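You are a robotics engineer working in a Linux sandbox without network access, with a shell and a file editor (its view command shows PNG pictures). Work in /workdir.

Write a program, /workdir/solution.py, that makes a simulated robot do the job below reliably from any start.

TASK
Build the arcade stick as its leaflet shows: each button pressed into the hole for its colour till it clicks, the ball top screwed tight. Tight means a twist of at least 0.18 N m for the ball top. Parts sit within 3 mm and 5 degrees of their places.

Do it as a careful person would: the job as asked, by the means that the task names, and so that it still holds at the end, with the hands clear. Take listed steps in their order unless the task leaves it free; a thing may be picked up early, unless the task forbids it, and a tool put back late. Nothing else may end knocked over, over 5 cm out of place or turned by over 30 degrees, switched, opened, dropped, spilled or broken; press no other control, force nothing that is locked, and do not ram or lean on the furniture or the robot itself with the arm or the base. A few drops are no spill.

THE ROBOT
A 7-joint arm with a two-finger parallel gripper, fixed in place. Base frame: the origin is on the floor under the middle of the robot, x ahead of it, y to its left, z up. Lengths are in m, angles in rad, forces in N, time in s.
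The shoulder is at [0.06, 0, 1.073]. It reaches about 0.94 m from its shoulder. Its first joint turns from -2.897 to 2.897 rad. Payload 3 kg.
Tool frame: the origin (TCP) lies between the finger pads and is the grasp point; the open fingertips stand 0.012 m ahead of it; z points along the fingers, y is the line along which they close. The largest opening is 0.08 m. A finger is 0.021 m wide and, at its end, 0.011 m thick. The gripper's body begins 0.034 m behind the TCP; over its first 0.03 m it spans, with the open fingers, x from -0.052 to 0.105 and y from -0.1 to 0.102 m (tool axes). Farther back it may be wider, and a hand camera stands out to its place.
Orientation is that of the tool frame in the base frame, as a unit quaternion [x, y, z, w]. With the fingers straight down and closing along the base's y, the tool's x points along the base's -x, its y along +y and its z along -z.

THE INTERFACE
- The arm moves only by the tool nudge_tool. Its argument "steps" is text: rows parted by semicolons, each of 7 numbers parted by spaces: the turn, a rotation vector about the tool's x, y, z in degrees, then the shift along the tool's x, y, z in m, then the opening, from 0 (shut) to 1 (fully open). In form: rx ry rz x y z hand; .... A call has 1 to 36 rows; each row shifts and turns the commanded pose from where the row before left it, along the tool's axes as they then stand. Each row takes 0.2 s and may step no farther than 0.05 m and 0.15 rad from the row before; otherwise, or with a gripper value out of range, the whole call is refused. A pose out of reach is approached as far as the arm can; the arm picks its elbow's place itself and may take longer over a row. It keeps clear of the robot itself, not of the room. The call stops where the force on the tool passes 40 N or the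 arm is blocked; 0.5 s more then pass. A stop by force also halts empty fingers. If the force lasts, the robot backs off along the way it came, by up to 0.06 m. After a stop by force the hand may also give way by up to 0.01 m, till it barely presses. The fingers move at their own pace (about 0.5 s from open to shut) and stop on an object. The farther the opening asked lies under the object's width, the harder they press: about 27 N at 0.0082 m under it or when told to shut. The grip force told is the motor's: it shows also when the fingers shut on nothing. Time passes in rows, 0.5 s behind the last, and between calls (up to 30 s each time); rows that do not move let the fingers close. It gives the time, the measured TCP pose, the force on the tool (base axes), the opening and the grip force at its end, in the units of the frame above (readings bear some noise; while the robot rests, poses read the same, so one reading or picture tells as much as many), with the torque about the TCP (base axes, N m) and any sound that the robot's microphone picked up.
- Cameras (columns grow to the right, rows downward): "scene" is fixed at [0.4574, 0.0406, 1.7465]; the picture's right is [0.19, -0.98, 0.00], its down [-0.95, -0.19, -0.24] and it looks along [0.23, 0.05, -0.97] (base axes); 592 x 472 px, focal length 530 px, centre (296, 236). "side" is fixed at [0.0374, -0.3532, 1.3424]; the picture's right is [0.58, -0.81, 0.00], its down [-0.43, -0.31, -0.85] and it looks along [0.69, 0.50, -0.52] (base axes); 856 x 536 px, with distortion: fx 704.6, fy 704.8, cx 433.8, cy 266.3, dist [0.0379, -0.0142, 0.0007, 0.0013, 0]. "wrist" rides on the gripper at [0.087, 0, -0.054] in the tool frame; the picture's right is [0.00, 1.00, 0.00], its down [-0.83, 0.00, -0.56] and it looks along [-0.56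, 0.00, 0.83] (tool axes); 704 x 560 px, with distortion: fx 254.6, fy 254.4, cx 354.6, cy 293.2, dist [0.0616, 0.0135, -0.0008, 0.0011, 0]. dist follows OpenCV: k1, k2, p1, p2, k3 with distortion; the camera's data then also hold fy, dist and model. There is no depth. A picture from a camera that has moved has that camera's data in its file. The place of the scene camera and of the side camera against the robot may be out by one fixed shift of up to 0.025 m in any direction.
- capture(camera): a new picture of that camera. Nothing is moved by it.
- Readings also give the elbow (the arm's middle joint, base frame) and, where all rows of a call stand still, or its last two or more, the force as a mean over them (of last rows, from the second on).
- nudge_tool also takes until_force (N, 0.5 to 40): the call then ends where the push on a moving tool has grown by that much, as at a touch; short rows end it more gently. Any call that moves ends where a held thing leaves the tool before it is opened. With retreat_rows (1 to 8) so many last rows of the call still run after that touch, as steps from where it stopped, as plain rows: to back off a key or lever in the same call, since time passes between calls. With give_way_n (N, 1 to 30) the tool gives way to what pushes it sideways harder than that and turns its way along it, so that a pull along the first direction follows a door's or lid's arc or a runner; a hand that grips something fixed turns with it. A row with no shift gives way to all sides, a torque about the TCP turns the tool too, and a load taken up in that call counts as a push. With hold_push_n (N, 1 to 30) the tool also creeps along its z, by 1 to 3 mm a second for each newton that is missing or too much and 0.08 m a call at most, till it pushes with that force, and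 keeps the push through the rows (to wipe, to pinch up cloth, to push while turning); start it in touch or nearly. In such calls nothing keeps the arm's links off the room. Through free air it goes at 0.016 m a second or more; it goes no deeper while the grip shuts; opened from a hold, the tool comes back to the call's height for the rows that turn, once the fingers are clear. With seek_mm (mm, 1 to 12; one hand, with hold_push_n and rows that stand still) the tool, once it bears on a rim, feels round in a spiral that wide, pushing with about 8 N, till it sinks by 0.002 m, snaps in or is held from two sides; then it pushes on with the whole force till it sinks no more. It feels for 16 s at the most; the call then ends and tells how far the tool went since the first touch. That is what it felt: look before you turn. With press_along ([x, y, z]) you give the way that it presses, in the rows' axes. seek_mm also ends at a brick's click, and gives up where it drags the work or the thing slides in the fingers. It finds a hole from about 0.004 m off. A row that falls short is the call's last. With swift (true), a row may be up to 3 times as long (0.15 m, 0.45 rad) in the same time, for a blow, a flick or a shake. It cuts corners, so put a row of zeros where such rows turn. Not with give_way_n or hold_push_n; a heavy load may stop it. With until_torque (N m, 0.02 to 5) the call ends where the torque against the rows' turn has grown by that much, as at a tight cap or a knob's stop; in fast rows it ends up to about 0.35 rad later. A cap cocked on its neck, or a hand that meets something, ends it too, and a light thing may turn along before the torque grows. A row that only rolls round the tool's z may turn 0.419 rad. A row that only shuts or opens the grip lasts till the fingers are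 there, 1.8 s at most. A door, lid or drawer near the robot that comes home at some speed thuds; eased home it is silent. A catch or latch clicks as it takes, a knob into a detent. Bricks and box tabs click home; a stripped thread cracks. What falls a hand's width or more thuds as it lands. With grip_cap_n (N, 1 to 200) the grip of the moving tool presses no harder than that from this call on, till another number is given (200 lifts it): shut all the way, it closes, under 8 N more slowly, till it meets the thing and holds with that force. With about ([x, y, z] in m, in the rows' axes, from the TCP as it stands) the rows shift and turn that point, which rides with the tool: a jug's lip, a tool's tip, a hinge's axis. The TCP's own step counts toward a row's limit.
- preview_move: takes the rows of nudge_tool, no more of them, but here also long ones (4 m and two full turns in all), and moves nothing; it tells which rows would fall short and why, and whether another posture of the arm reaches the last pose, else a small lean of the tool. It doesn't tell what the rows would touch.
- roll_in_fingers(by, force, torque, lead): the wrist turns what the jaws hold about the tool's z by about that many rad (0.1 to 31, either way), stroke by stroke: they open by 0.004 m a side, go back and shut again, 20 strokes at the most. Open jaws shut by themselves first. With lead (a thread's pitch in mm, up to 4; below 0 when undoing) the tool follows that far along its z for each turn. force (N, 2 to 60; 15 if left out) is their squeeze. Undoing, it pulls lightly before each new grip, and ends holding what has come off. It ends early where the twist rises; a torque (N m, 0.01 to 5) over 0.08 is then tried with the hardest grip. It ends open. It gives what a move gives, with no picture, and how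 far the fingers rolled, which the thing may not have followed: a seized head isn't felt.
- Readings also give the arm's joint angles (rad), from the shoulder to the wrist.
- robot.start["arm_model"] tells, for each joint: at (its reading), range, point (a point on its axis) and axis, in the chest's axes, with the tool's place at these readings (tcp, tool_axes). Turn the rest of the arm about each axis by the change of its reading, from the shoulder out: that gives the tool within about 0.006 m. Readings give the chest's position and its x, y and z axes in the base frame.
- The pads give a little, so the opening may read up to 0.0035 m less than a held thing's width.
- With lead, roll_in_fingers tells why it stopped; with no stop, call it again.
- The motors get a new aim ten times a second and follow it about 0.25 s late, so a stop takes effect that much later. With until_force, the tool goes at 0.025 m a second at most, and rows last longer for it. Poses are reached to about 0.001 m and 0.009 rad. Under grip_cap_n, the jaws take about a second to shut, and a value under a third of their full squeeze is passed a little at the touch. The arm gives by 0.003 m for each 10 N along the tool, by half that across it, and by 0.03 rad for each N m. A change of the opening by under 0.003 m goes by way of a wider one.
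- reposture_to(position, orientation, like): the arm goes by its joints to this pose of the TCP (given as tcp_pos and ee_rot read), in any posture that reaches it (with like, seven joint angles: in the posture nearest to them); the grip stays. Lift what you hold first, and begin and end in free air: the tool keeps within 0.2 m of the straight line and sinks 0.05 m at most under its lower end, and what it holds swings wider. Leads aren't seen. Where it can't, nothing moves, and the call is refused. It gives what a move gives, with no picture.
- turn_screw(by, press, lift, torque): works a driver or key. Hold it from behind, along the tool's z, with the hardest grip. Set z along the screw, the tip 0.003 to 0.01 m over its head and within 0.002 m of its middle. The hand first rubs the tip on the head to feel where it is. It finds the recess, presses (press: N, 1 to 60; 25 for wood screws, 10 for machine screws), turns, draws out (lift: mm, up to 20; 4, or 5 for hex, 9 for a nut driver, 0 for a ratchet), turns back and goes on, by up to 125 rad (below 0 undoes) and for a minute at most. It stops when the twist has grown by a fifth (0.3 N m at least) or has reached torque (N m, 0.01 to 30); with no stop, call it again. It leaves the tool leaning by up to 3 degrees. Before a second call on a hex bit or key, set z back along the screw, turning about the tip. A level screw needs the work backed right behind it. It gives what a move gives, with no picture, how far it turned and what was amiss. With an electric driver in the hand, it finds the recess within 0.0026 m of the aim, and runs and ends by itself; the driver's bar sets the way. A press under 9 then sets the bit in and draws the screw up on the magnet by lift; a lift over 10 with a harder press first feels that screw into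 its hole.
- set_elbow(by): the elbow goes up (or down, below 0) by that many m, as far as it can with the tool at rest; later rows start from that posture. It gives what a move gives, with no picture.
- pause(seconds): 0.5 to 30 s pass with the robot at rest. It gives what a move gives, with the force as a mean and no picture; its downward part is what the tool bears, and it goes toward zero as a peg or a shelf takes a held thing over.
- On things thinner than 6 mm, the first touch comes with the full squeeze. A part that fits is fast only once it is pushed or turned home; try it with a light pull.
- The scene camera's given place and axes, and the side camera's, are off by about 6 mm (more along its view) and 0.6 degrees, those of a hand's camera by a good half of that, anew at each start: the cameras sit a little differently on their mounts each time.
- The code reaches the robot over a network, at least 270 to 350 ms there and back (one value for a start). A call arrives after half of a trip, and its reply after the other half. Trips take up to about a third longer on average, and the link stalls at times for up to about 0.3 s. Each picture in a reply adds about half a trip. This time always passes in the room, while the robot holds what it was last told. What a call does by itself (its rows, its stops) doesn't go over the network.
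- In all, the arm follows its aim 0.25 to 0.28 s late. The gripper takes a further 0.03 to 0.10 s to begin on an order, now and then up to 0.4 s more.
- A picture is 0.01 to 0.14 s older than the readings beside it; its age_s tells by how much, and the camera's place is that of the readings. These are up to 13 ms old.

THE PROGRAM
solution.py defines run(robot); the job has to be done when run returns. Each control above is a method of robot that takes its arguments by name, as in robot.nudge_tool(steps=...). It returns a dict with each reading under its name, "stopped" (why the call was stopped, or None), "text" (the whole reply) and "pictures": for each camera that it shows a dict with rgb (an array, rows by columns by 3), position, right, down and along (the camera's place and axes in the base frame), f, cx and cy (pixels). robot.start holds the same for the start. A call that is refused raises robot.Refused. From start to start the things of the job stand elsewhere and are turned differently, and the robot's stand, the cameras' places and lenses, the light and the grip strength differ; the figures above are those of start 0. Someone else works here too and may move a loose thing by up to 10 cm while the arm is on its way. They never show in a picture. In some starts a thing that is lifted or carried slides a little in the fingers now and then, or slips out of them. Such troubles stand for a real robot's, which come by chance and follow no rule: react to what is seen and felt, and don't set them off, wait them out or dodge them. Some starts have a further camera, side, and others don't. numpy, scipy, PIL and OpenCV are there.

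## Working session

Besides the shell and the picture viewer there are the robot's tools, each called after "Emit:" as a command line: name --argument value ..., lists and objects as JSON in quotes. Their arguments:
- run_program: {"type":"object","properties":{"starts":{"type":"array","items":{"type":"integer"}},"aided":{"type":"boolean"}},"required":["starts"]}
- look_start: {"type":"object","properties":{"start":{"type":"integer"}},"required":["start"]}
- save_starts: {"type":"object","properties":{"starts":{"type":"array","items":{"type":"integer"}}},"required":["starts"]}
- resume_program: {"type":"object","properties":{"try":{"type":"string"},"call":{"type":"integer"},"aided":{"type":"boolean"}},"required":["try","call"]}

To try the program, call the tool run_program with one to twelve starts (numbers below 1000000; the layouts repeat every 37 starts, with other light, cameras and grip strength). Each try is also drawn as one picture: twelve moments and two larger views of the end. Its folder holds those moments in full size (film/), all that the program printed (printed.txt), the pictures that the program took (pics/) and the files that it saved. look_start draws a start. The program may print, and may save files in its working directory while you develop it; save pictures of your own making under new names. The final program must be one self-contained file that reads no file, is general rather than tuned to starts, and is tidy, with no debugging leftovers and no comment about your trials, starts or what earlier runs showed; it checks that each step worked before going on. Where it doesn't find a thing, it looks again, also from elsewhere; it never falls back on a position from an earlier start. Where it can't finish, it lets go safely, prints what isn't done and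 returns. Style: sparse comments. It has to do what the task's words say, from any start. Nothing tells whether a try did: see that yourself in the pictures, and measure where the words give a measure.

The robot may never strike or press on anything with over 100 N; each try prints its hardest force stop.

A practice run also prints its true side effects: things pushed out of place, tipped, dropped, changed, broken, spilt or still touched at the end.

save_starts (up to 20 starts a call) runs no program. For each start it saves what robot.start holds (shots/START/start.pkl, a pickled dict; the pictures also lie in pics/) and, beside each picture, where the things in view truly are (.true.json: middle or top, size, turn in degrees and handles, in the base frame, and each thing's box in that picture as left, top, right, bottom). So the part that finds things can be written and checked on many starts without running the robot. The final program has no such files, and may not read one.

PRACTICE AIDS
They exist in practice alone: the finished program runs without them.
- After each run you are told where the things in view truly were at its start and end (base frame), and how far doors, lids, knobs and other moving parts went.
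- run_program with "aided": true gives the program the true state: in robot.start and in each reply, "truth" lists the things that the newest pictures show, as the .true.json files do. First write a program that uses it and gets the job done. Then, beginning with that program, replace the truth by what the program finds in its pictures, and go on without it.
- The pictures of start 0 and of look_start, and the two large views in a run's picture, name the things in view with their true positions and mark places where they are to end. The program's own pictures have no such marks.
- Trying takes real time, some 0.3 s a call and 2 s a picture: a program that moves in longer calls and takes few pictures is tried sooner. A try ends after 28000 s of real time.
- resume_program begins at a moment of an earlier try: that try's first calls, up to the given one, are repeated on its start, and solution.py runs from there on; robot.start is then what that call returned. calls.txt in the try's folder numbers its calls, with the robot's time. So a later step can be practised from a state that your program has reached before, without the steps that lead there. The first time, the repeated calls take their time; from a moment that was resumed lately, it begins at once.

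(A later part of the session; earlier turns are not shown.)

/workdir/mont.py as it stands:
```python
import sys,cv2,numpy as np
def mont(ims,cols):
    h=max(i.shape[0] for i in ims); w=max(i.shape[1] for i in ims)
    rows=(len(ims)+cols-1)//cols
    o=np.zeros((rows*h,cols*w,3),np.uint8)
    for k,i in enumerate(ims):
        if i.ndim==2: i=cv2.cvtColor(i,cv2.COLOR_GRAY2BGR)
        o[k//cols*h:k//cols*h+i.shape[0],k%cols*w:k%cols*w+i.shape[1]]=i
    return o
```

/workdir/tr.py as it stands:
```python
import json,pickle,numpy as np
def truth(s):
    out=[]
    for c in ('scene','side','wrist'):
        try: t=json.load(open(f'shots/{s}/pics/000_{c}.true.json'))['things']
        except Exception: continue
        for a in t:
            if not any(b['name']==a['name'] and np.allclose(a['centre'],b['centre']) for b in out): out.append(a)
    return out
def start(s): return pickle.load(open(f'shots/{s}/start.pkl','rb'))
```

View /workdir/v/a.png

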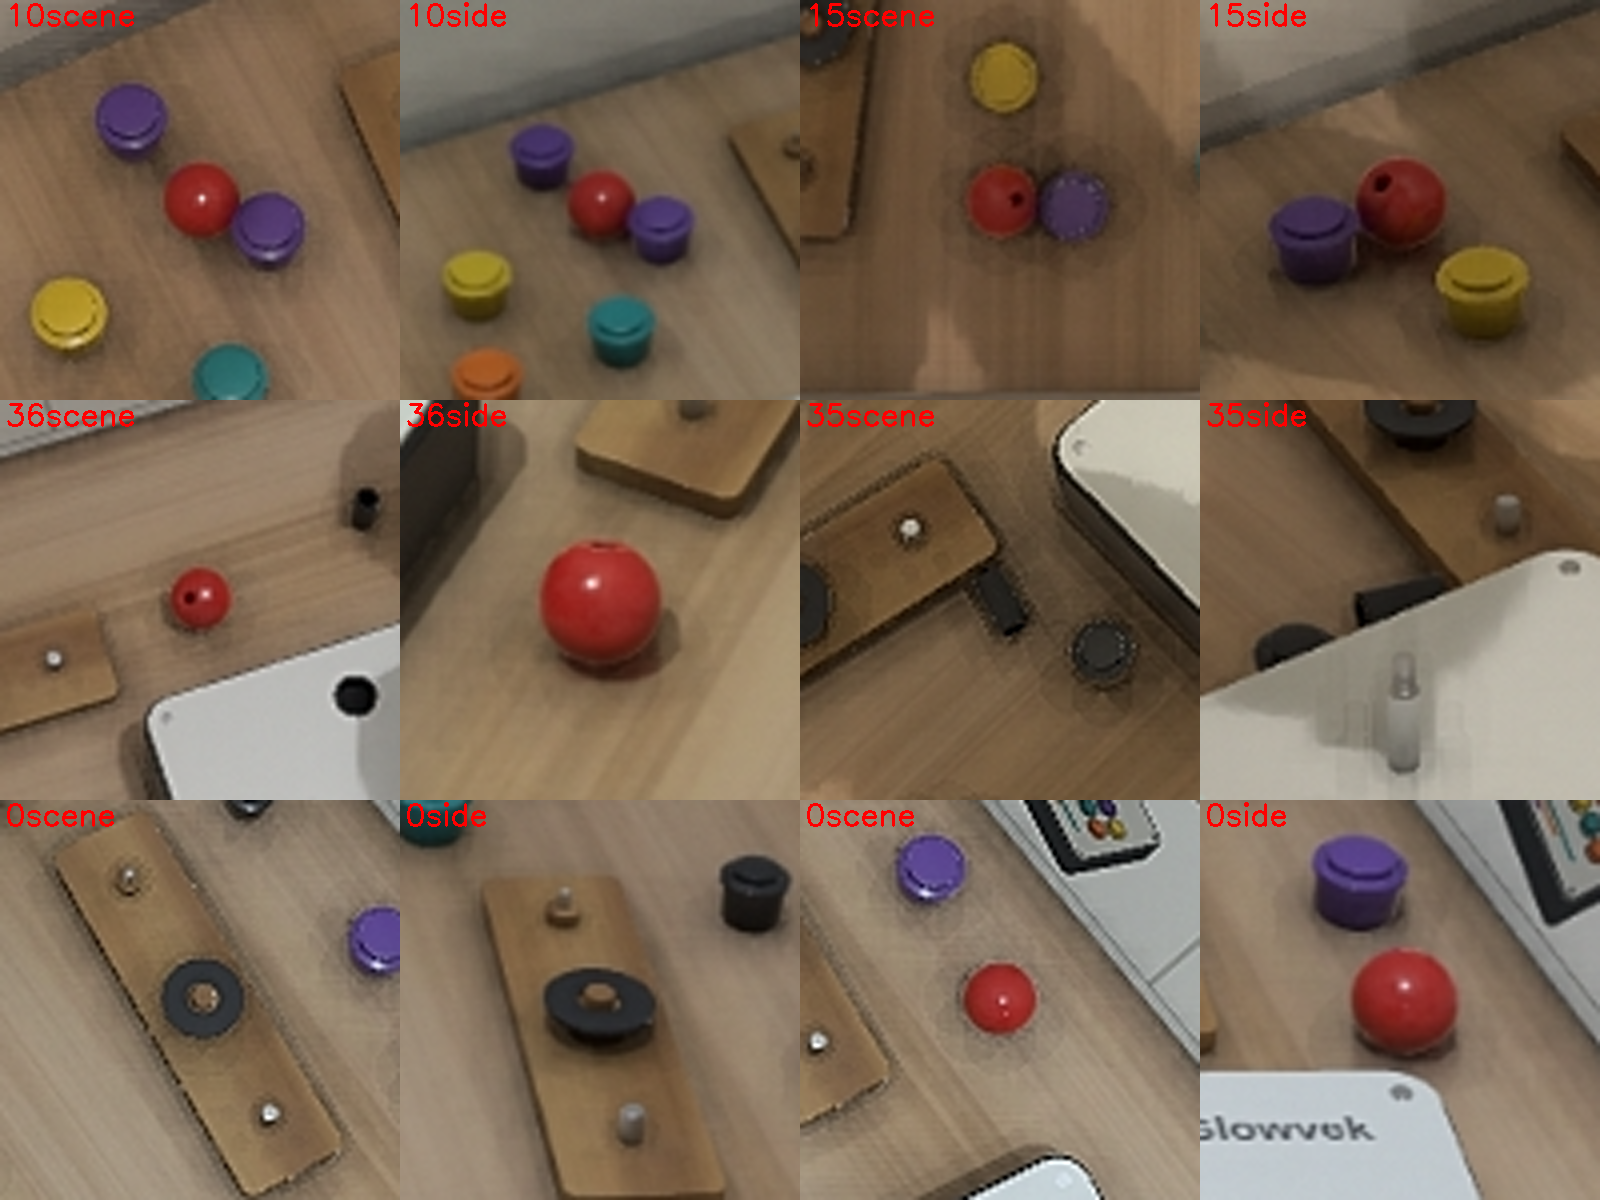

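Emit:
run_program --starts '[0]' --aided true

```text
start 0: the program ran to its end; ended at 24 s after 21 calls; force stops 0; side effects: none; picture: runs/003_start0/film.png
truly, at the start (base frame, m): arcade stick case middle [0.562, -0.096, 0.786], turned -53.0 degrees; shaft sleeve middle [0.57, 0.194, 0.754], turned -110.0 degrees; dust washer middle [0.814, 0.008, 0.763], turned -141.0 degrees; arcade button middle [0.649, 0.067, 0.753], turned -121.0 degrees; arcade button middle [0.734, 0.172, 0.753], turned -131.0 degrees; arcade button middle [0.861, -0.074, 0.753], turned -81.0 degrees; arcade button middle [0.77, 0.266, 0.753], turned 176.0 degrees; arcade button middle [0.803, 0.17, 0.753], turned -137.0 degrees; arcade button middle [0.707, 0.118, 0.753], turned 83.0 degrees; arcade button middle [0.912, 0.138, 0.753], turned -89.0 degrees; arcade button middle [0.655, 0.196, 0.753], turned 33.0 degrees; small start button middle [0.928, 0.002, 0.753], turned 171.0 degrees; ball top middle [0.802, -0.116, 0.756], turned 39.0 degrees
truly, at the end (base frame, m): arcade stick case middle [0.562, -0.096, 0.786], turned -53.0 degrees; shaft sleeve middle [0.57, 0.194, 0.754], turned -110.0 degrees; dust washer middle [0.814, 0.008, 0.763], turned -141.0 degrees; arcade button middle [0.649, 0.067, 0.753], turned -121.0 degrees; arcade button middle [0.734, 0.172, 0.753], turned -131.0 degrees; arcade button middle [0.861, -0.074, 0.753], turned -81.0 degrees; arcade button middle [0.77, 0.266, 0.753], turned 176.0 degrees; arcade button middle [0.803, 0.17, 0.753], turned -137.0 degrees; arcade button middle [0.707, 0.118, 0.753], turned 83.0 degrees; arcade button middle [0.912, 0.138, 0.753], turned -89.0 degrees; arcade button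 middle [0.655, 0.196, 0.753], turned 33.0 degrees; small start button middle [0.928, 0.002, 0.753], turned 171.0 degrees; ball top middle [0.802, -0.116, 0.756], turned 39.0 degrees; peg stand middle [0.818, 0.011, 0.753], turned -141.0 degrees
16,  0.0135, -0.0008,  0.0011,  0.    ]), 'model': 'radial', 'age_s': 0.024}
dict_keys(['stopped', 'text', 'taken', 'truth', 'pictures'])
{'stopped': None, 'text': 'would fall short: row 1, 2 (row 1: the arm is stretched; short by 0.228 m and 0.0 rad; no clear posture reaches the last pose from here)', 'would fall short': 'row 1, 2 (row 1: the arm is stretched; short by 0.228 m and 0.0 rad; no clear posture reaches the last pose from here)', 'truth': [{'name': 'arcade stick case', 'centre': [0.562, -0.096, 0.786], 'size': [0.286, 0.196, 0.092], 'yaw': -53.0, 'tilt': 0, 'foot_top_z': [0.74, 0.831]}, {'name': 'shaft sleeve', 'centre': [0.57, 0.194, 0.754], 'size': [0.014, 0.014, 0.028], 'yaw': -110.0, 'tilt': 0, 'foot_top_z': [0.74, 0.768]}, {'name': 'dust washer', 'centre': [0.814, 0.008, 0.763], 'size': [0.04, 0.04, 0.002], 'yaw': -141.0, 'tilt': 0, 'foot_top_z': [0.762, 0.764]}, {'name': 'arcade button', 'centre': [0.649, 0.067, 0.753], 'size': [0.033, 0.033, 0.026], 'yaw': -121.0, 'tilt': 0, 'foot_top_z': [0.74, 0.766]}, {'name': 'arcade button', 'centre': [0.734, 0.172, 0.753], 'size': [0.033, 0.033, 0.026], 'yaw': -131.0, 'tilt': 0, 'foot_top_z': [0.74, 0.766]}, {'name': 'arcade button', 'centre': [0.861, -0.074, 0.753], 'size': [0.033, 0.033, 0.026], 'yaw': -81.0, 'tilt': 0, 'foot_top_z': [0.74, 0.766]}, {'name': 'arcade button', 'centre': [0.77, 0.266, 0.753], 'size': [0.033, 0.033, 0.026], 'yaw': 176.0, 'tilt': 0, 'foot_top_z': [0.74, 0.766]}, {'name': 'arcade button', 'centre': [0.803, 0.17, 0.753], 'size': [0.033, 0.033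, 0.026], 'yaw': -137.0, 'tilt': 0, 'foot_top_z': [0.74, 0.766]}, {'name': 'arcade button', 'centre': [0.707, 0.118, 0.753], 'size': [0.033, 0.033, 0.026], 'yaw': 83.0, 'tilt': 0, 'foot_top_z': [0.74, 0.766]}, {'name': 'arcade button', 'centre': [0.912, 0.138, 0.753], 'size': [0.033, 0.033, 0.026], 'yaw': -89.0, 'tilt': 0, 'foot_top_z': [0.74, 0.766]}, {'name': 'arcade button', 'centre': [0.655, 0.196, 0.753], 'size': [0.033, 0.033, 0.026], 'yaw': 33.0, 'tilt': 0, 'foot_top_z': [0.74, 0.766]}, {'name': 'small start button', 'centre': [0.928, 0.002, 0.753], 'size': [0.027, 0.027, 0.026], 'yaw': 171.0, 'tilt': 0, 'foot_top_z': [0.74, 0.766]}, {'name': 'ball top', 'centre': [0.802, -0.116, 0.756], 'size': [0.035, 0.035, 0.033], 'yaw': 39.0, 'tilt': 0, 'foot_top_z': [0.74, 0.773]}, {'name': 'peg stand', 'centre': [0.818, 0.011, 0.753], 'size': [0.2, 0.055, 0.027], 'yaw': -141.0, 'tilt': 0, 'foot_top_z': [0.74, 0.767]}], 'pictures': {}}
```

```bash
cd /workdir; ls -R runs/003_start0 | head -60; head -c 5000 runs/003_start0/printed.txt; cat runs/003_start0/calls.txt | cut -c1-200 | head
```

```text
runs/003_start0:
calls.txt
film
film.png
pics
printed.txt
solution.py

runs/003_start0/film:
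00_0s.png
01_0s.png
02_5s.png
03_5s.png
04_11s.png
05_11s.png
06_17s.png
07_17s.png
08_23s.png
09_23s.png
10_24s.png
11_24s.png

runs/003_start0/pics:
000_scene.json
000_scene.png
000_side.json
000_side.png
000_wrist.json
000_wrist.png
002_wrist.json
002_wrist.png
004_wrist.json
004_wrist.png
007_wrist.json
007_wrist.png
009_wrist.json
009_wrist.png
012_wrist.json
012_wrist.png
014_wrist.json
014_wrist.png
016_wrist.json
016_wrist.png
019_wrist.json
019_wrist.png
021_wrist.json
021_wrist.png
024_wrist.json
024_wrist.png
['Refused', 'start']
goal [ 0.5  -0.05  1.  ] [0. 1. 0. 0.] 0.6749410629272461 None
time: 2.8
tcp_pos: [0.4993, -0.0517, 1.0013]
ee_rot: [-0.001, 1.0, 0.002, -0.001]
ft_force: [-0.3, 0.2, -0.1]
moment: [-0.02, 0.02, -0.01]
grip_width: 0.0801
grip_force: 0.0
joint angles: [0.572, -0.283, -0.686, 2.506, -0.229, 0.873, 0.056]
elbow: [0.0646, -0.0601, 1.3924]
joints allow a turn about the tool's z of: [2.094, -4.189]
chest position: [-0.0001, 0.0, 1.073]
chest axes: [[1.0, -0.0001, -0.0001], [0.0001, 1.0, 0.0], [0.0001, 0.0, 1.0]]
taken
{'position': array([ 0.4132, -0.0516,  1.0537]), 'right': array([ 3.e-04,  1.e+00, -2.e-03]), 'down': array([8.271e-01, 8.000e-04, 5.621e-01]), 'along': array([ 0.5621, -0.0017, -0.8271]), 'f': 254.6, 'cx': 354.6, 'cy': 293.2, 'fy': 254.4, 'dist': array([ 0.0616,  0.0135, -0.0008,  0.0011,  0.    ]), 'model': 'radial', 'age_s': 0.051}
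goal [ 0.55 -0.09  0.9 ] [0. 1. 0. 0.] 0.5660090446472168 None
time: 4.7
tcp_pos: [0.5506, -0.0917, 0.9011]
ee_rot: [0.0, 1.0, 0.001, -0.001]
ft_force: [-0.3, -0.3, 0.2]
moment: [-0.01, -0.02, 0.02]
grip_width: 0.0801
grip_force: 0.0
joint angles: [0.572, 0.182, -0.745, 2.393, 0.213, 0.627, -0.337]
elbow: [0.1884, 0.0157, 1.3731]
joints allow a turn about the tool's z of: [2.967, -3.316]
chest position: [-0.0002, 0.0, 1.073]
chest axes: [[1.0, 0.0, -0.0001], [0.0, 1.0, 0.0], [0.0001, 0.0, 1.0]]
taken
{'position': array([ 0.464 , -0.0916,  0.9534]), 'right': array([-3.0e-04,  1.0e+00, -1.7e-03]), 'down': array([0.8269, 0.0012, 0.5623]), 'along': array([ 0.5623, -0.0013, -0.8269]), 'f': 254.6, 'cx': 354.6, 'cy': 293.2, 'fy': 254.4, 'dist': array([ 0.0616,  0.0135, -0.0008,  0.0011,  0.    ]), 'model': 'radial', 'age_s': 0.026}
goal [ 0.6  -0.09  0.85] [0. 1. 0. 0.] 0.44529128074645996 None
time: 6.5
tcp_pos: [0.5995, -0.0904, 0.8508]
ee_rot: [0.0, 1.0, 0.001, -0.002]
ft_force: [-0.2, -0.3, 0.1]
moment: [0.03, 0.01, -0.01]
grip_width: 0.0801
grip_force: 0.1
joint angles: [0.454, 0.435, -0.6, 2.215, 0.429, 0.611, -0.463]
elbow: [0.2572, 0.0461, 1.3303]
joints allow a turn about the tool's z of: [2.967, -4.189]
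chest position: [-0.0003, 0.0, 1.073]
chest axes: [[1.0, 0.0, 0.0], [0.0, 1.0, 0.0], [0.0, 0.0, 1.0]]
taken
{'position': array([ 0.5131, -0.0903,  0.9032]), 'right': array([-4.0e-04,  1.0e+00, -1.8e-03]), 'down': array([0.8272, 0.0014, 0.562 ]), 'along': array([ 0.562 , -0.0013, -0.8272]), 'f': 254.6, 'cx': 354.6, 'cy': 293.2, 'fy': 254.4, 'dist': array([ 0.0616,  0.0135, -0.0008,  0.0011,  0.    ]), 'model': 'radial', 'age_s': 0.025}
goal [0.649 0.067 0.87 ] [0. 1. 0. 0.] 0.5485672950744629 None
time: 8.8
tcp_pos: [0.6488, 0.0658, 0.8699]
ee_rot: [0.001, 1.0, -0.001, -0.001]
ft_force: [0.0, -0.9, -0.3]
moment: [0.01, 0.01, 0.0]
grip_width: 0.0801
grip_force: 0.1
joint angles: [0.66, 0.489, -0.56, 2.049, 0.389, 0.709, -0.147]
elbow: [0.2518, 0.0938, 1.319]
joints allow a turn about the tool's z of: [2.618, -4.363]
chest position: [-0.0002, 0.0, 1.073]
chest axes: [[1.0, 0.0, 0.0], [0.0, 1.0, 0.0], [0.0, 0.0, 1.0]]
taken
{'position': array([0.5625, 0.066 , 0.9223]), 'right': array([ 2.e-04,  1.e+00, -2.e-03]), 'down': array([0.8269, 0.0009, 0.5622]), 'along': array([ 0.5622, -0.0018, -0.8269]), 'f': 254.6, 'cx': 354.6, 'cy': 293.2, 'fy': 254.4, 'dist': array([ 0.0616,  0.0135, -0.0008,  0.0011,  0.    ]), 'model': 'radial', 'age_s': 0.039}
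goal [0.649 0.067 0.8  ] [0. 1. 0. 0.] 0.4342467784881592 None
time: 10.5
tcp_pos: [0.6502, 0.0678, 0.8004]
ee_rot: [0.0, 1.0, 0.0, 0.0]
ft_force: [0.7, -0.1, 0.8]
moment: [0.0, 0.01, 0.0]
grip_width: 0.0801
grip_force: 0.1
joint angles: [0.604, 0.639, -0.48, 2.018, 0.51, 0.604, -0.223]
elbow: [0.2854, 0.1108, 1.2821]
joints allow a turn about the tool's z of: [2.618, -4.363]
chest position: [-0.0001, 0.0, 1.073]
chest axes: [[1.0, 0.0, -0.0001], [0.0, 1.0, 0.0], [0.0001, 0.0, 1.0]]
taken
{'position': array([0.564 , 0.0682, 0.8526]), 'right': array([-5.0e-04,  1.0e+00, -1.8e-03]), 'down': array([0.8267, 0.0014, 0.5627]), 'along': array([ 0.5627, -0.0012, -0.8267]), 'f': 254.6, 'cx': 354.6, 'cy': 293.2, 'fy': 254.4, 'dist': array([ 0.0616,  0.0135, -0.0008,  0.0011,  0.    ]), 'model': 'radial', 'age_s': 0.041}
goal [0.7  0.03 0.87] [0. 1. 0. 0.] 0.5556964874267578 None
time: 12.4
tcp_pos: [0.7004, 0.0299, 0.8703]
ee_rot: [0.0, 1.0, 0.0, -0.001]
ft_force: [0.5, -1.4, -0.8]
moment: [-0.01, 0.01, -0.03]
grip_width: 0.0801
grip_force: 0.1
joint angles: [0.539, 0.613, -0.538, 1.845, 0.422, 0.803, -0.218]
elbow: [0.2865, 0.0835, 1.2892]
joints allow a turn about the tool's z of: [2.618, -4.189]
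chest position: [-0.0001, -0.0001, 1.073]
chest axes: [[1.0, 0.0, -0.0001], [0.0, 1.0, 0.0001], [0.0001, -0.0001, 1.0]]
taken
{'position': array([0.6142, 0.0297, 0.9226]), 'right': array([-2.0e-04,  1.0e+00, -1.6e-03]), 'down': array([0.8271, 0.0011, 0.562 ]), 'along': array([ 0.562 , -0.0013, -0.8271]), 'f': 254.6, 'cx': 354.6, 'cy': 293.2, 'fy': 254.4, 'dist': array([ 0.0616,  0.0135, -0.0008,  0.0011,  0.    ]), 'model': 'ra1 2.8 s nudge_tool
2 3.1 s capture
3 4.7 s nudge_tool
4 5.1 s capture
5 6.5 s nudge_tool
6 6.8 s capture
7 8.8 s nudge_tool
8 9.1 s capture
9 10.5 s nudge_tool
10 10.8 s capture
```

```bash
cd /workdir; python3 -c "
from mont import *
ims=[cv2.imread(f'runs/003_start0/pics/{k:03d}_wrist.png') for k in (2,4,7,12,16,19)]
cv2.imwrite('v/a.png',mont(ims,3))
"; cat runs/003_start0/pics/012_wrist.json
```

```text
{"position": [0.564, 0.0682, 0.8526], "right": [-0.0005, 1.0, -0.0018], "down": [0.8267, 0.0014, 0.5627], "along": [0.5627, -0.0012, -0.8267], "f": 254.6, "cx": 354.6, "cy": 293.2, "fy": 254.4, "dist": [0.0616, 0.0135, -0.0008, 0.0011, 0], "model": "radial", "age_s": 0.041}
```

View /workdir/v/a.png

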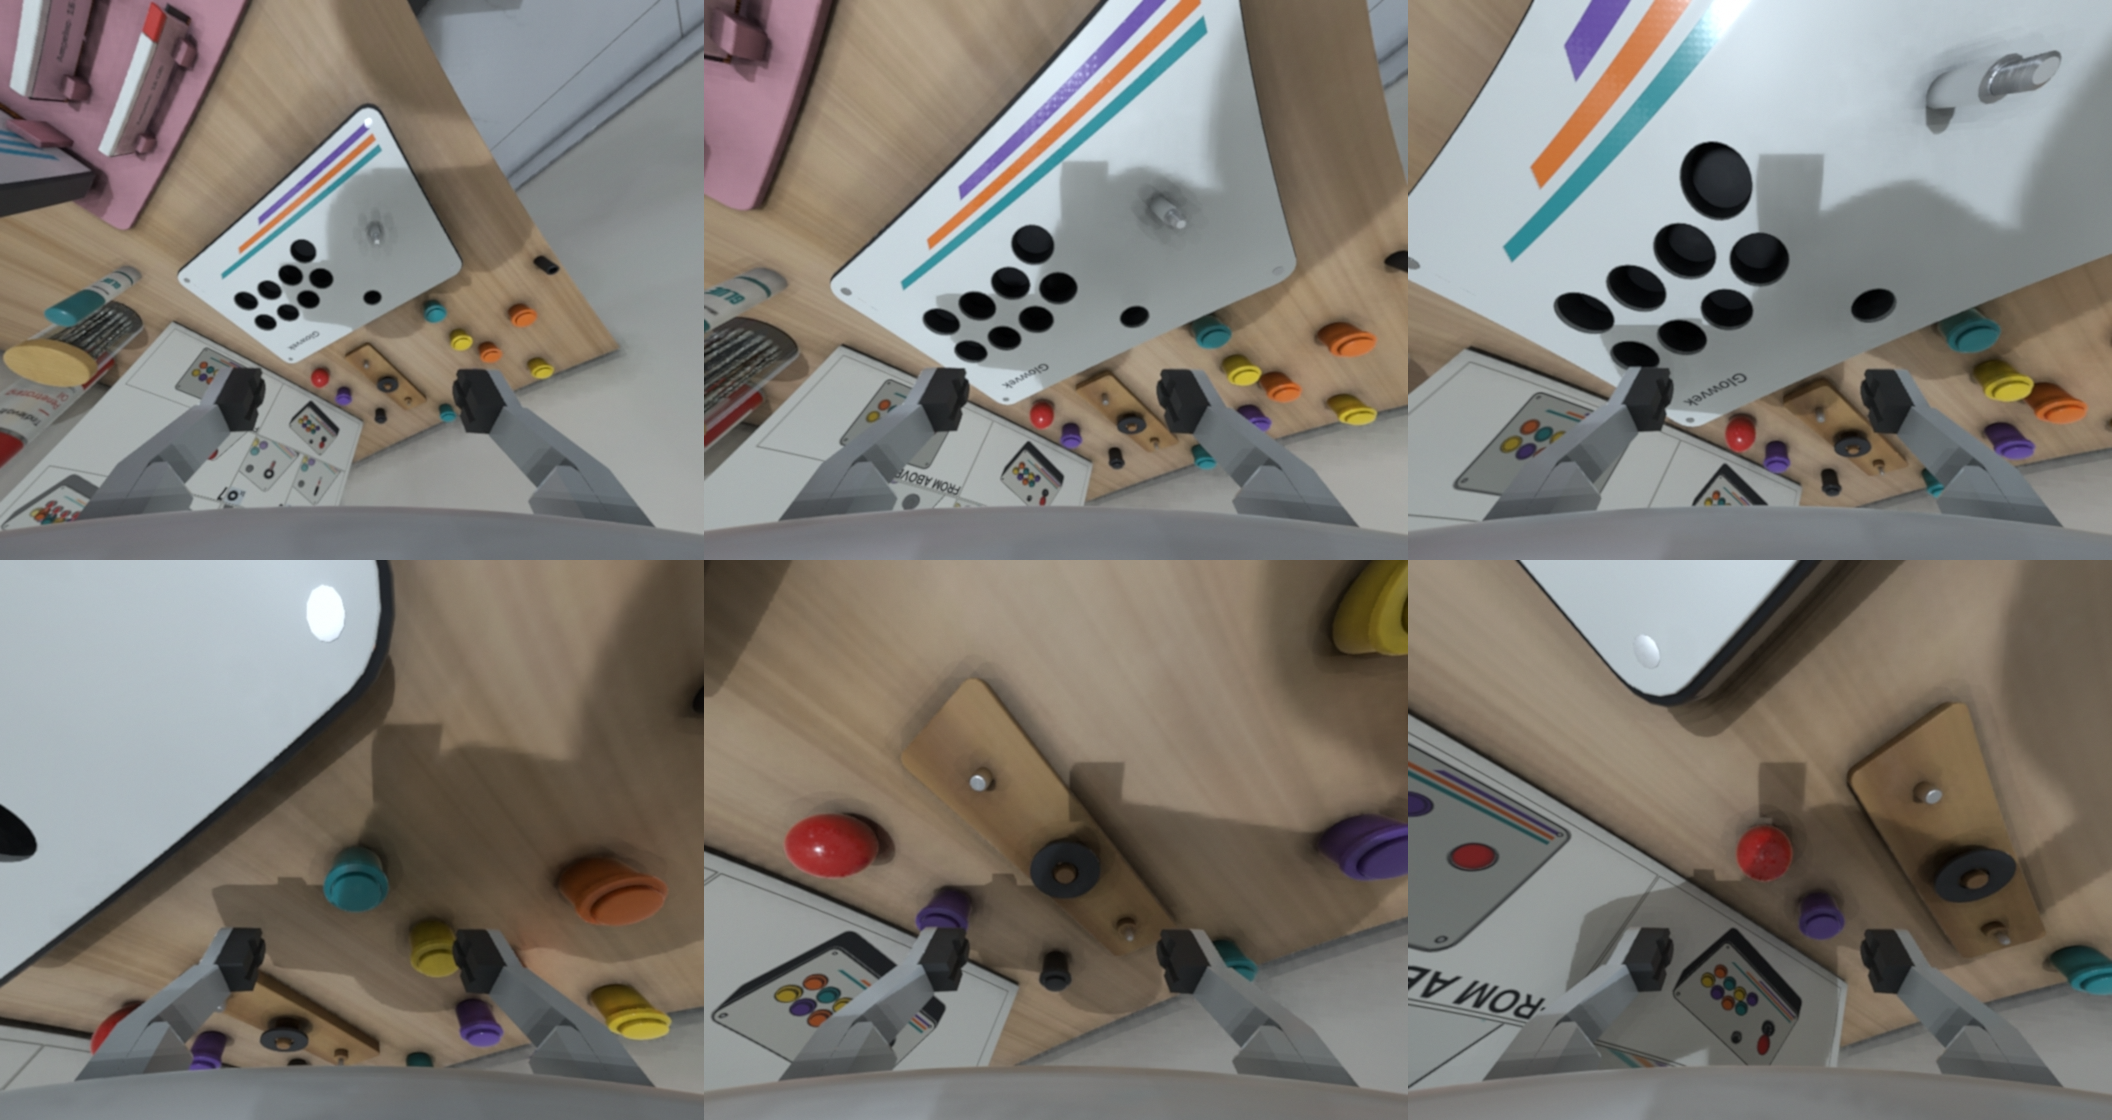

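View /workdir/runs/003_start0/film.png

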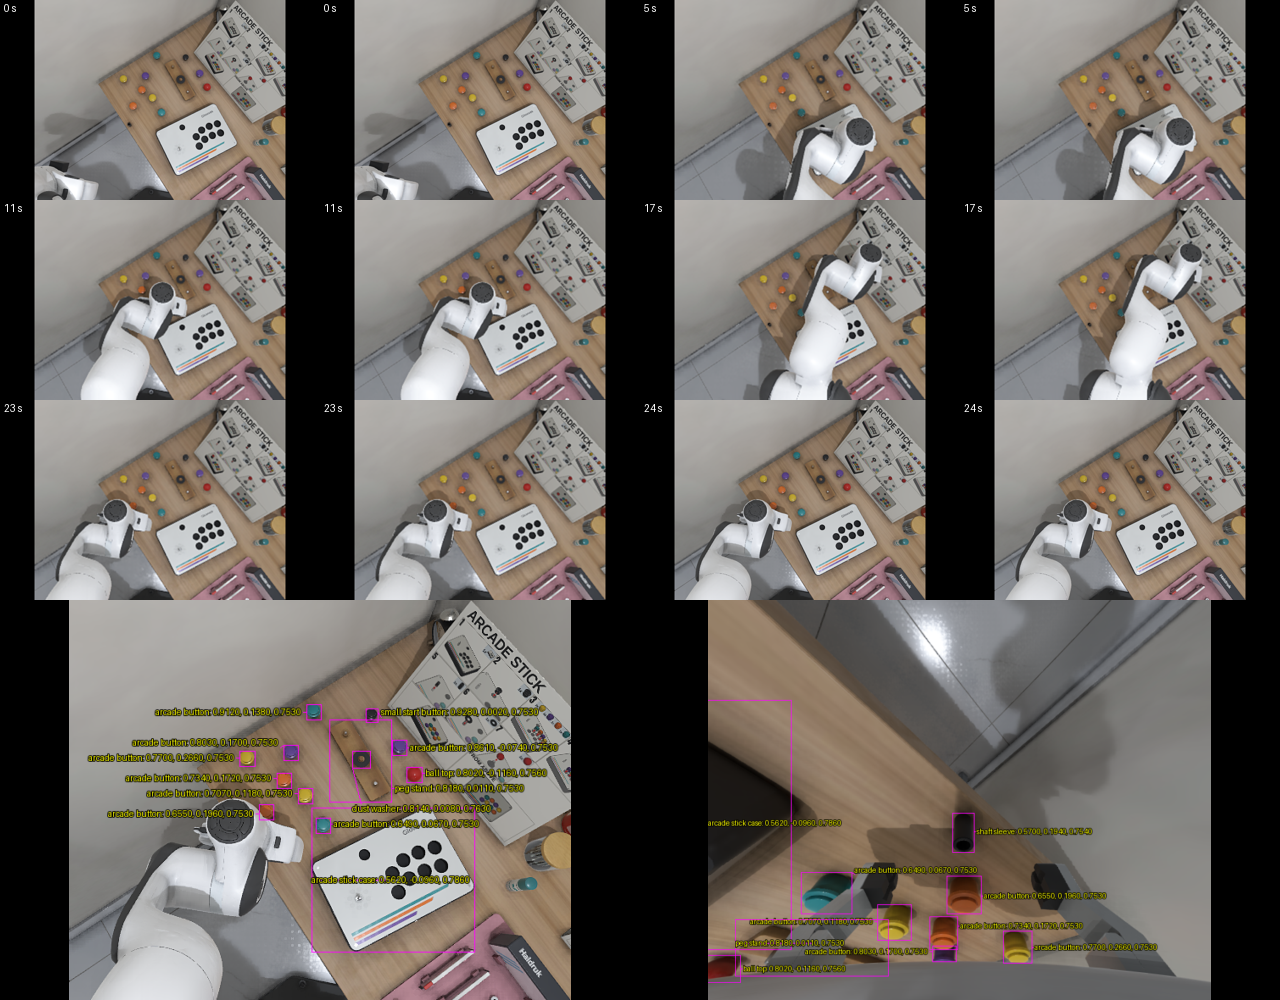

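```bash
cd /workdir
cat > ortho.py <<'E'
from tr import *
from mont import *
def proj(c,P):
    d=np.asarray(P,float)-c['position']
    z=d@c['along']; x=d@c['right']/z; y=d@c['down']/z
    if 'dist' in c:
        k1,k2,p1,p2,k3=c['dist']; r=x*x+y*y; g=1+r*(k1+r*(k2+r*k3))
        x,y=x*g+2*p1*x*y+p2*(r+2*x*x), y*g+p1*(r+2*y*y)+2*p2*x*y
    return np.stack([c['f']*x+c['cx'],c.get('fy',c['f'])*y+c['cy']],-1)
def calib(s,name):
    from scipy.optimize import least_squares
    from scipy.spatial.transform import Rotation as Rot
    c=dict(start(s)['pictures'][name]); t=[a for a in json.load(open(f'shots/{s}/pics/000_{name}.true.json'))['things'] if a['name'] in('arcade button','ball top','small start button','shaft sleeve','dust washer','thumb nut')]
    P=np.array([a['centre'] for a in t]); U=np.array([[(a['box'][0]+a['box'][2])/2,(a['box'][1]+a['box'][3])/2] for a in t])
    def mk(x):
        d=dict(c); R=Rot.from_rotvec(x[3:]).as_matrix(); d['position']=c['position']+x[:3]
        for k in('right','down','along'): d[k]=R@c[k]
        return d
    r=least_squares(lambda x:np.r_[(proj(mk(x),P)-U).ravel()/.4,x[:3]/.015,x[3:]/.008],np.zeros(6),loss='soft_l1')
    return mk(r.x),r.x
def ortho(c,z,x0,x1,y0,y1,res,yaw=0,o=(0,0)):
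    xs=np.arange(x1,x0,-res); ys=np.arange(y1,y0,-res)
    X,Y=np.meshgrid(xs,ys,indexing='ij')
    cs,sn=np.cos(yaw),np.sin(yaw)
    P=np.stack([o[0]+cs*X-sn*Y,o[1]+sn*X+cs*Y,np.full_like(X,z)],-1)
    U=proj(c,P).astype(np.float32)
    return cv2.remap(c['rgb'][...,::-1].copy(),U[...,0],U[...,1],cv2.INTER_CUBIC)
E
python3 -c "
from ortho import *
for s in (0,1,2,3,4,5,9,13): print(s,calib(s,'scene')[1].round(3),calib(s,'side')[1].round(3))
ims=[]
for s,z in ((4,.74),(4,0),(16,.74),(16,0),(11,.74),(11,0)):
    c,_=calib(s,'scene')
    i=ortho(c,z,0,1.1,-.2,.9,.002)
    for k in range(11):
        cv2.line(i,(k*50,0),(k*50,550),(0,255,0),1); cv2.putText(i,'%.1f'%(.9-k*.1),(k*50+2,12),0,.4,(0,0,255))
        cv2.line(i,(0,k*50),(550,k*50),(0,255,0),1); cv2.putText(i,'%.1f'%(1.1-k*.1),(2,k*50-2),0,.4,(0,0,255))
    ims.append(i)
cv2.imwrite('v/a.png',mont(ims[::2]+ims[1::2],3))
"
```

```text
0 [ 0.012 -0.001 -0.013 -0.001  0.002 -0.008] [ 0.008 -0.003 -0.013  0.001 -0.007  0.005]
1 [-0.     0.001 -0.002 -0.001  0.    -0.001] [ 0.011 -0.003 -0.01  -0.003  0.002  0.002]Traceback (most recent call last):
  File "<string>", line 3, in <module>
    for s in (0,1,2,3,4,5,9,13): print(s,calib(s,'scene')[1].round(3),calib(s,'side')[1].round(3))
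                                         ~~~~~^^^^^^^^^^^
  File "/workdir/ortho.py", line 14, in calib
    P=np.array([a['centre'] for a in t]); U=np.array([[(a['box'][0]+a['box'][2])/2,(a['box'][1]+a['box'][3])/2] for a in t])
                                                        ~^^^^^^^
KeyError: 'box'
```

View /workdir/v/a.png

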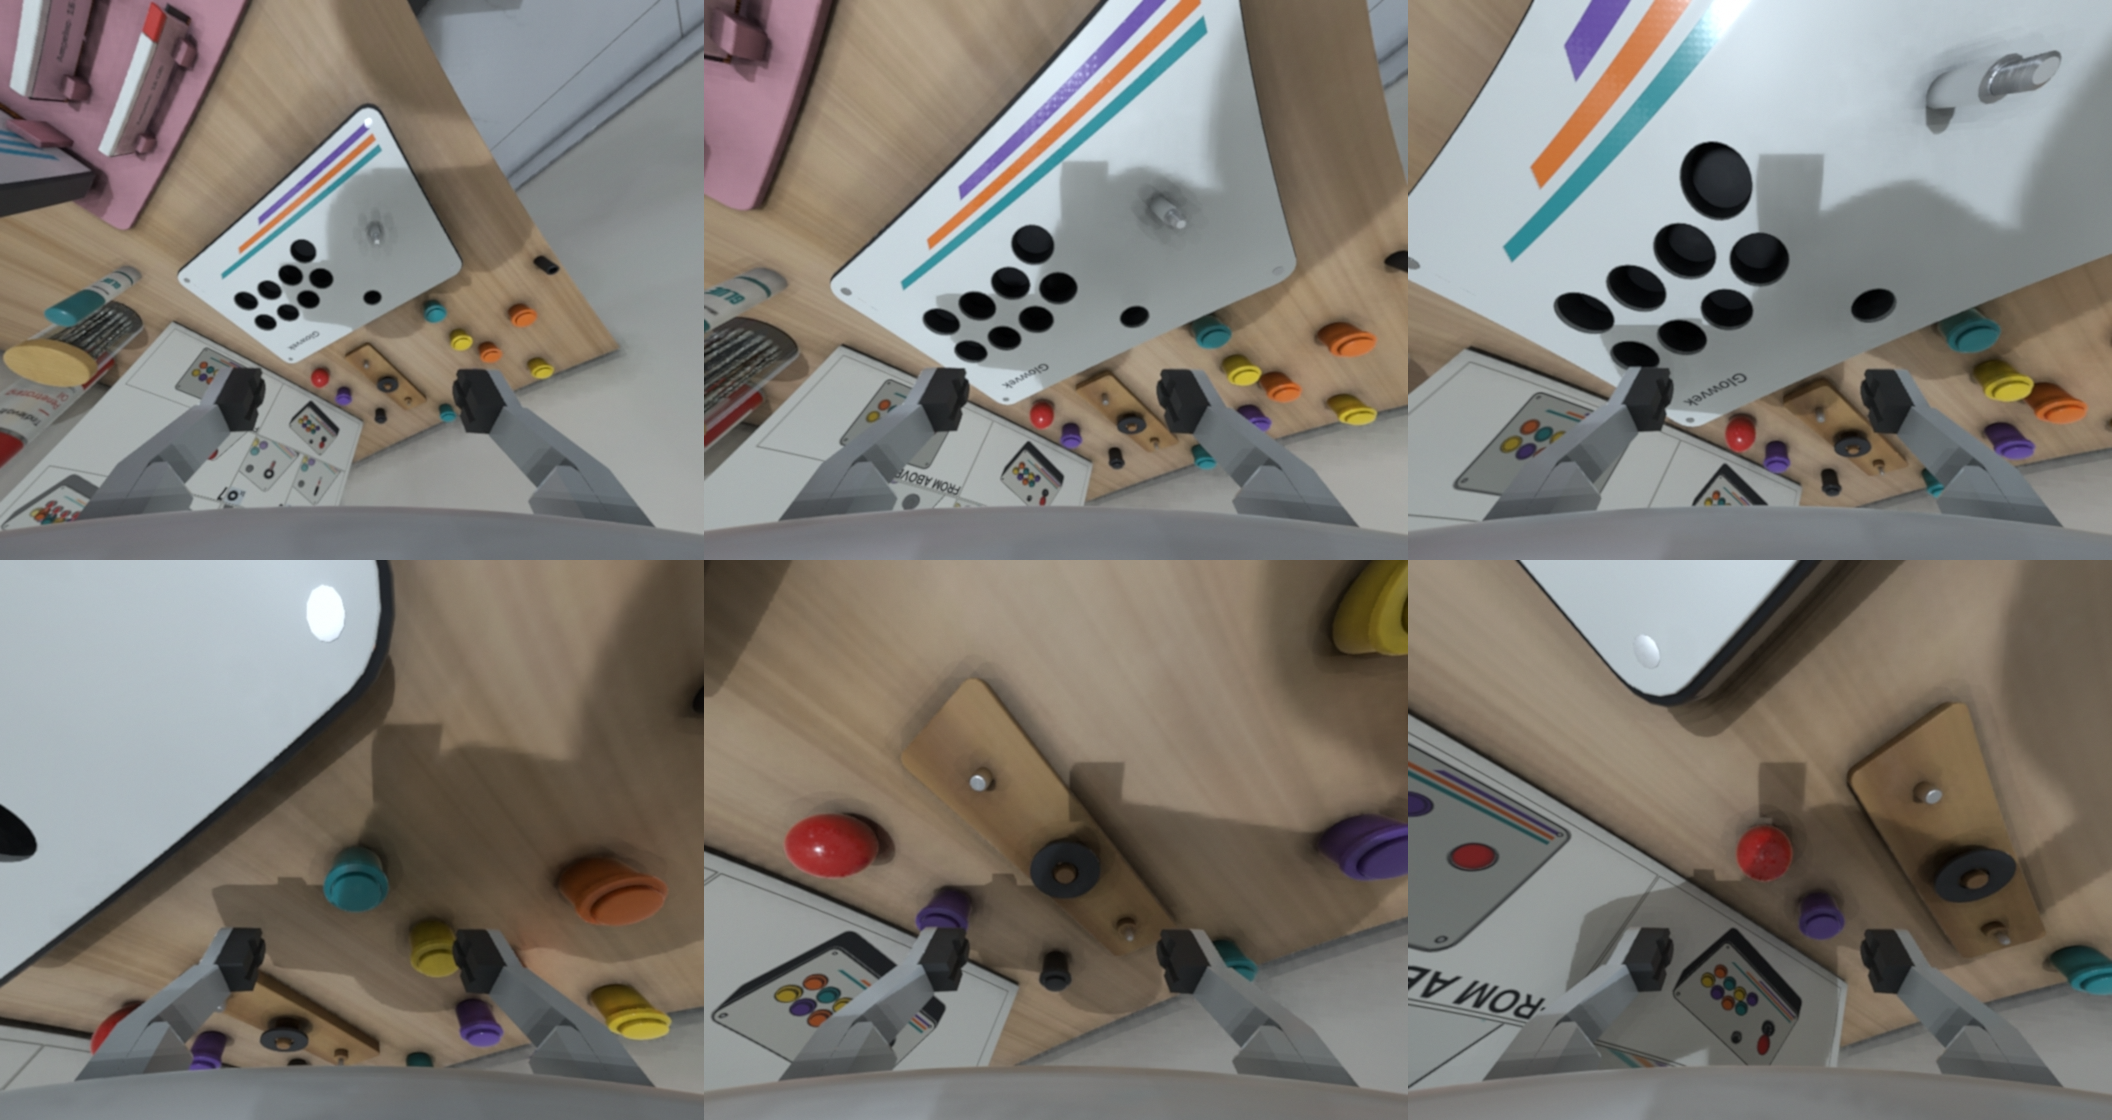

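```bash
cd /workdir; sed -i "s/if a\['name'\] in(/if 'box' in a and a['name'] in(/" ortho.py; python3 -c "
from ortho import *
ims=[]
for s,z in ((4,.74),(4,0),(16,.74),(16,0),(11,.74),(11,0)):
    c,_=calib(s,'scene')
    i=ortho(c,z,0,1.1,-.2,.9,.002)
    for k in range(11):
        cv2.line(i,(k*50,0),(k*50,550),(0,255,0),1); cv2.putText(i,'%.1f'%(.9-k*.1),(k*50+2,12),0,.4,(0,0,255))
        cv2.line(i,(0,k*50),(550,k*50),(0,255,0),1); cv2.putText(i,'%.1f'%(1.1-k*.1),(2,k*50-2),0,.4,(0,0,255))
    ims.append(i)
cv2.imwrite('v/b.png',mont(ims[::2]+ims[1::2],3))
"
```

```text
(no output)
```

View /workdir/v/b.png

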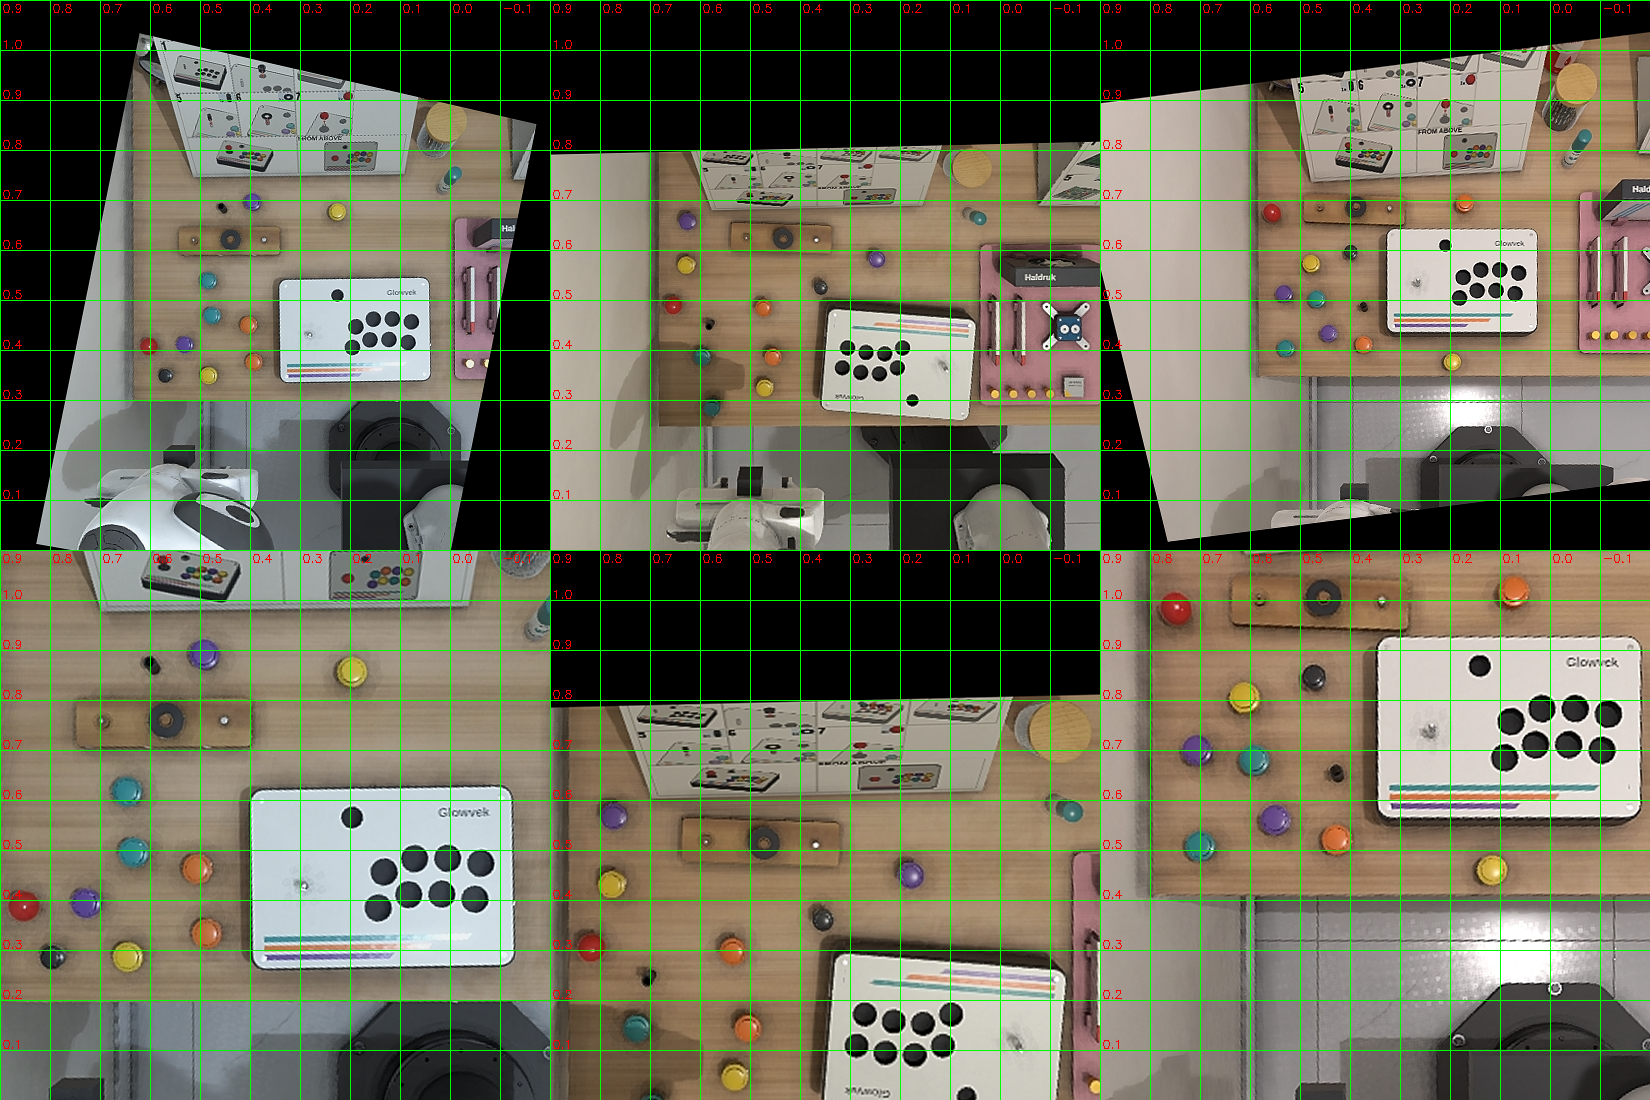

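```bash
cd /workdir
cat > xlib.py <<'E'
import numpy as np, time, pickle, cv2
from scipy.spatial.transform import Rotation as Rot
def down(yaw,pitch=0):
    return (Rot.from_euler('z',yaw,degrees=True)*Rot.from_quat([0,1,0,0])*Rot.from_euler('y',pitch,degrees=True)).as_matrix()
class X:
    def __init__(s,robot):
        s.r=robot; s.take(robot.start); s.h=min(1,robot.start['grip_width']/.08); s.shots=[]
    def take(s,r):
        s.last=r; s.p=np.array(r['tcp_pos']); s.R=Rot.from_quat(r['ee_rot']).as_matrix(); return r
    def say(s,tag):
        r=s.last
        skip=('time','tcp_pos','ee_rot','ft_force','moment','grip_width','grip_force','joint angles','elbow','joints allow','chest')
        extra=[l for l in r['text'].split('\n') if not l.startswith(skip)]
        print(tag,'t',r['time'],'p',r['tcp_pos'],'F',r['ft_force'],'M',r['moment'],'w',r['grip_width'],r['grip_force'],extra,r['stopped'])
    def go(s,p,R=None,h=None,step=.04,still=0,tag=None,**kw):
        p=np.array(p,float); R=s.R if R is None else R
        if h is not None: s.h=h
        rv=Rot.from_matrix(s.R.T@R).as_rotvec()
        n=int(max(1,np.ceil(np.linalg.norm(p-s.p)/step),np.ceil(np.linalg.norm(rv)/0.14)))
        rows=[];Rc=s.R
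        for i in range(n):
            rows.append(' '.join('%.6f'%v for v in (*np.degrees(rv/n),*(Rc.T@(p-s.p)/n),s.h)))
            Rc=Rc@Rot.from_rotvec(rv/n).as_matrix()
        rows+=['0 0 0 0 0 0 %.4f'%s.h]*still
        r=s.take(s.r.nudge_tool(steps=';'.join(rows),**kw))
        if tag: s.say(tag)
        return r
    def fine(s,p,R=None,n=4,tol=.0003,**kw):
        R=s.R if R is None else R
        for i in range(n):
            s.go(p,R,**kw)
            if np.linalg.norm(s.p-p)<tol: break
    def still(s,n=1,h=None,tag=None,**kw):
        if h is not None: s.h=h
        r=s.take(s.r.nudge_tool(steps=';'.join(['0 0 0 0 0 0 %.4f'%s.h]*n),**kw))
        if tag: s.say(tag)
        return r
    def look(s,tag='',cam='wrist'):
        c=s.r.capture(camera=cam)['pictures'][cam]
        c=dict(c); c['tcp']=s.p; c['Rt']=s.R; c['tag']=tag; c['w']=s.last['grip_width']; s.shots.append(c); return c
    def save(s): pickle.dump(s.shots,open('shots.pkl','wb'))
    def truth(s,name):
        t=s.last.get('truth') or []
        return [a for a in t if name in a['name']]
E
cat > solution.py <<'E'
import sys; sys.path.insert(0,'/workdir')
from xlib import *
def run(robot):
    x=X(robot)
    c=np.array(x.truth('case')[0]['centre'])
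    az=np.degrees(np.arctan2(c[1],c[0]-.06))
    x.go([c[0],c[1],1.0],down(az))
    for yaw,pitch,z,off in ((0,0,.93,0),(0,0,.86,0),(-80,0,.93,0),(-80,0,.86,0),(0,30,.9,0),(90,0,.93,0),(90,0,.86,0),(175,0,.93,0),(175,0,.86,0),(175,25,.9,0),(175,-25,.92,0)):
        R=down(az+yaw,pitch)
        p=np.array([c[0],c[1],z])-R[:,0]*[.03,.03,0]
        x.go(p,R,tag='v'); x.look('case')
    p=x.p.copy(); R=x.R.copy()
    for d in ([.0005,0,0],[.0005,0,0],[0,.0005,0],[0,0,-.0005],[-.002,0,0],[.01,0,0],[0,0,-.03]):
        p=p+d
        for i in range(4):
            x.go(p,R); print(d,i,((x.p-p)*1000).round(1),(Rot.from_matrix(R.T@x.R).as_rotvec()*1000).round(1))
    x.save()
E
```

```text
(no output)
```

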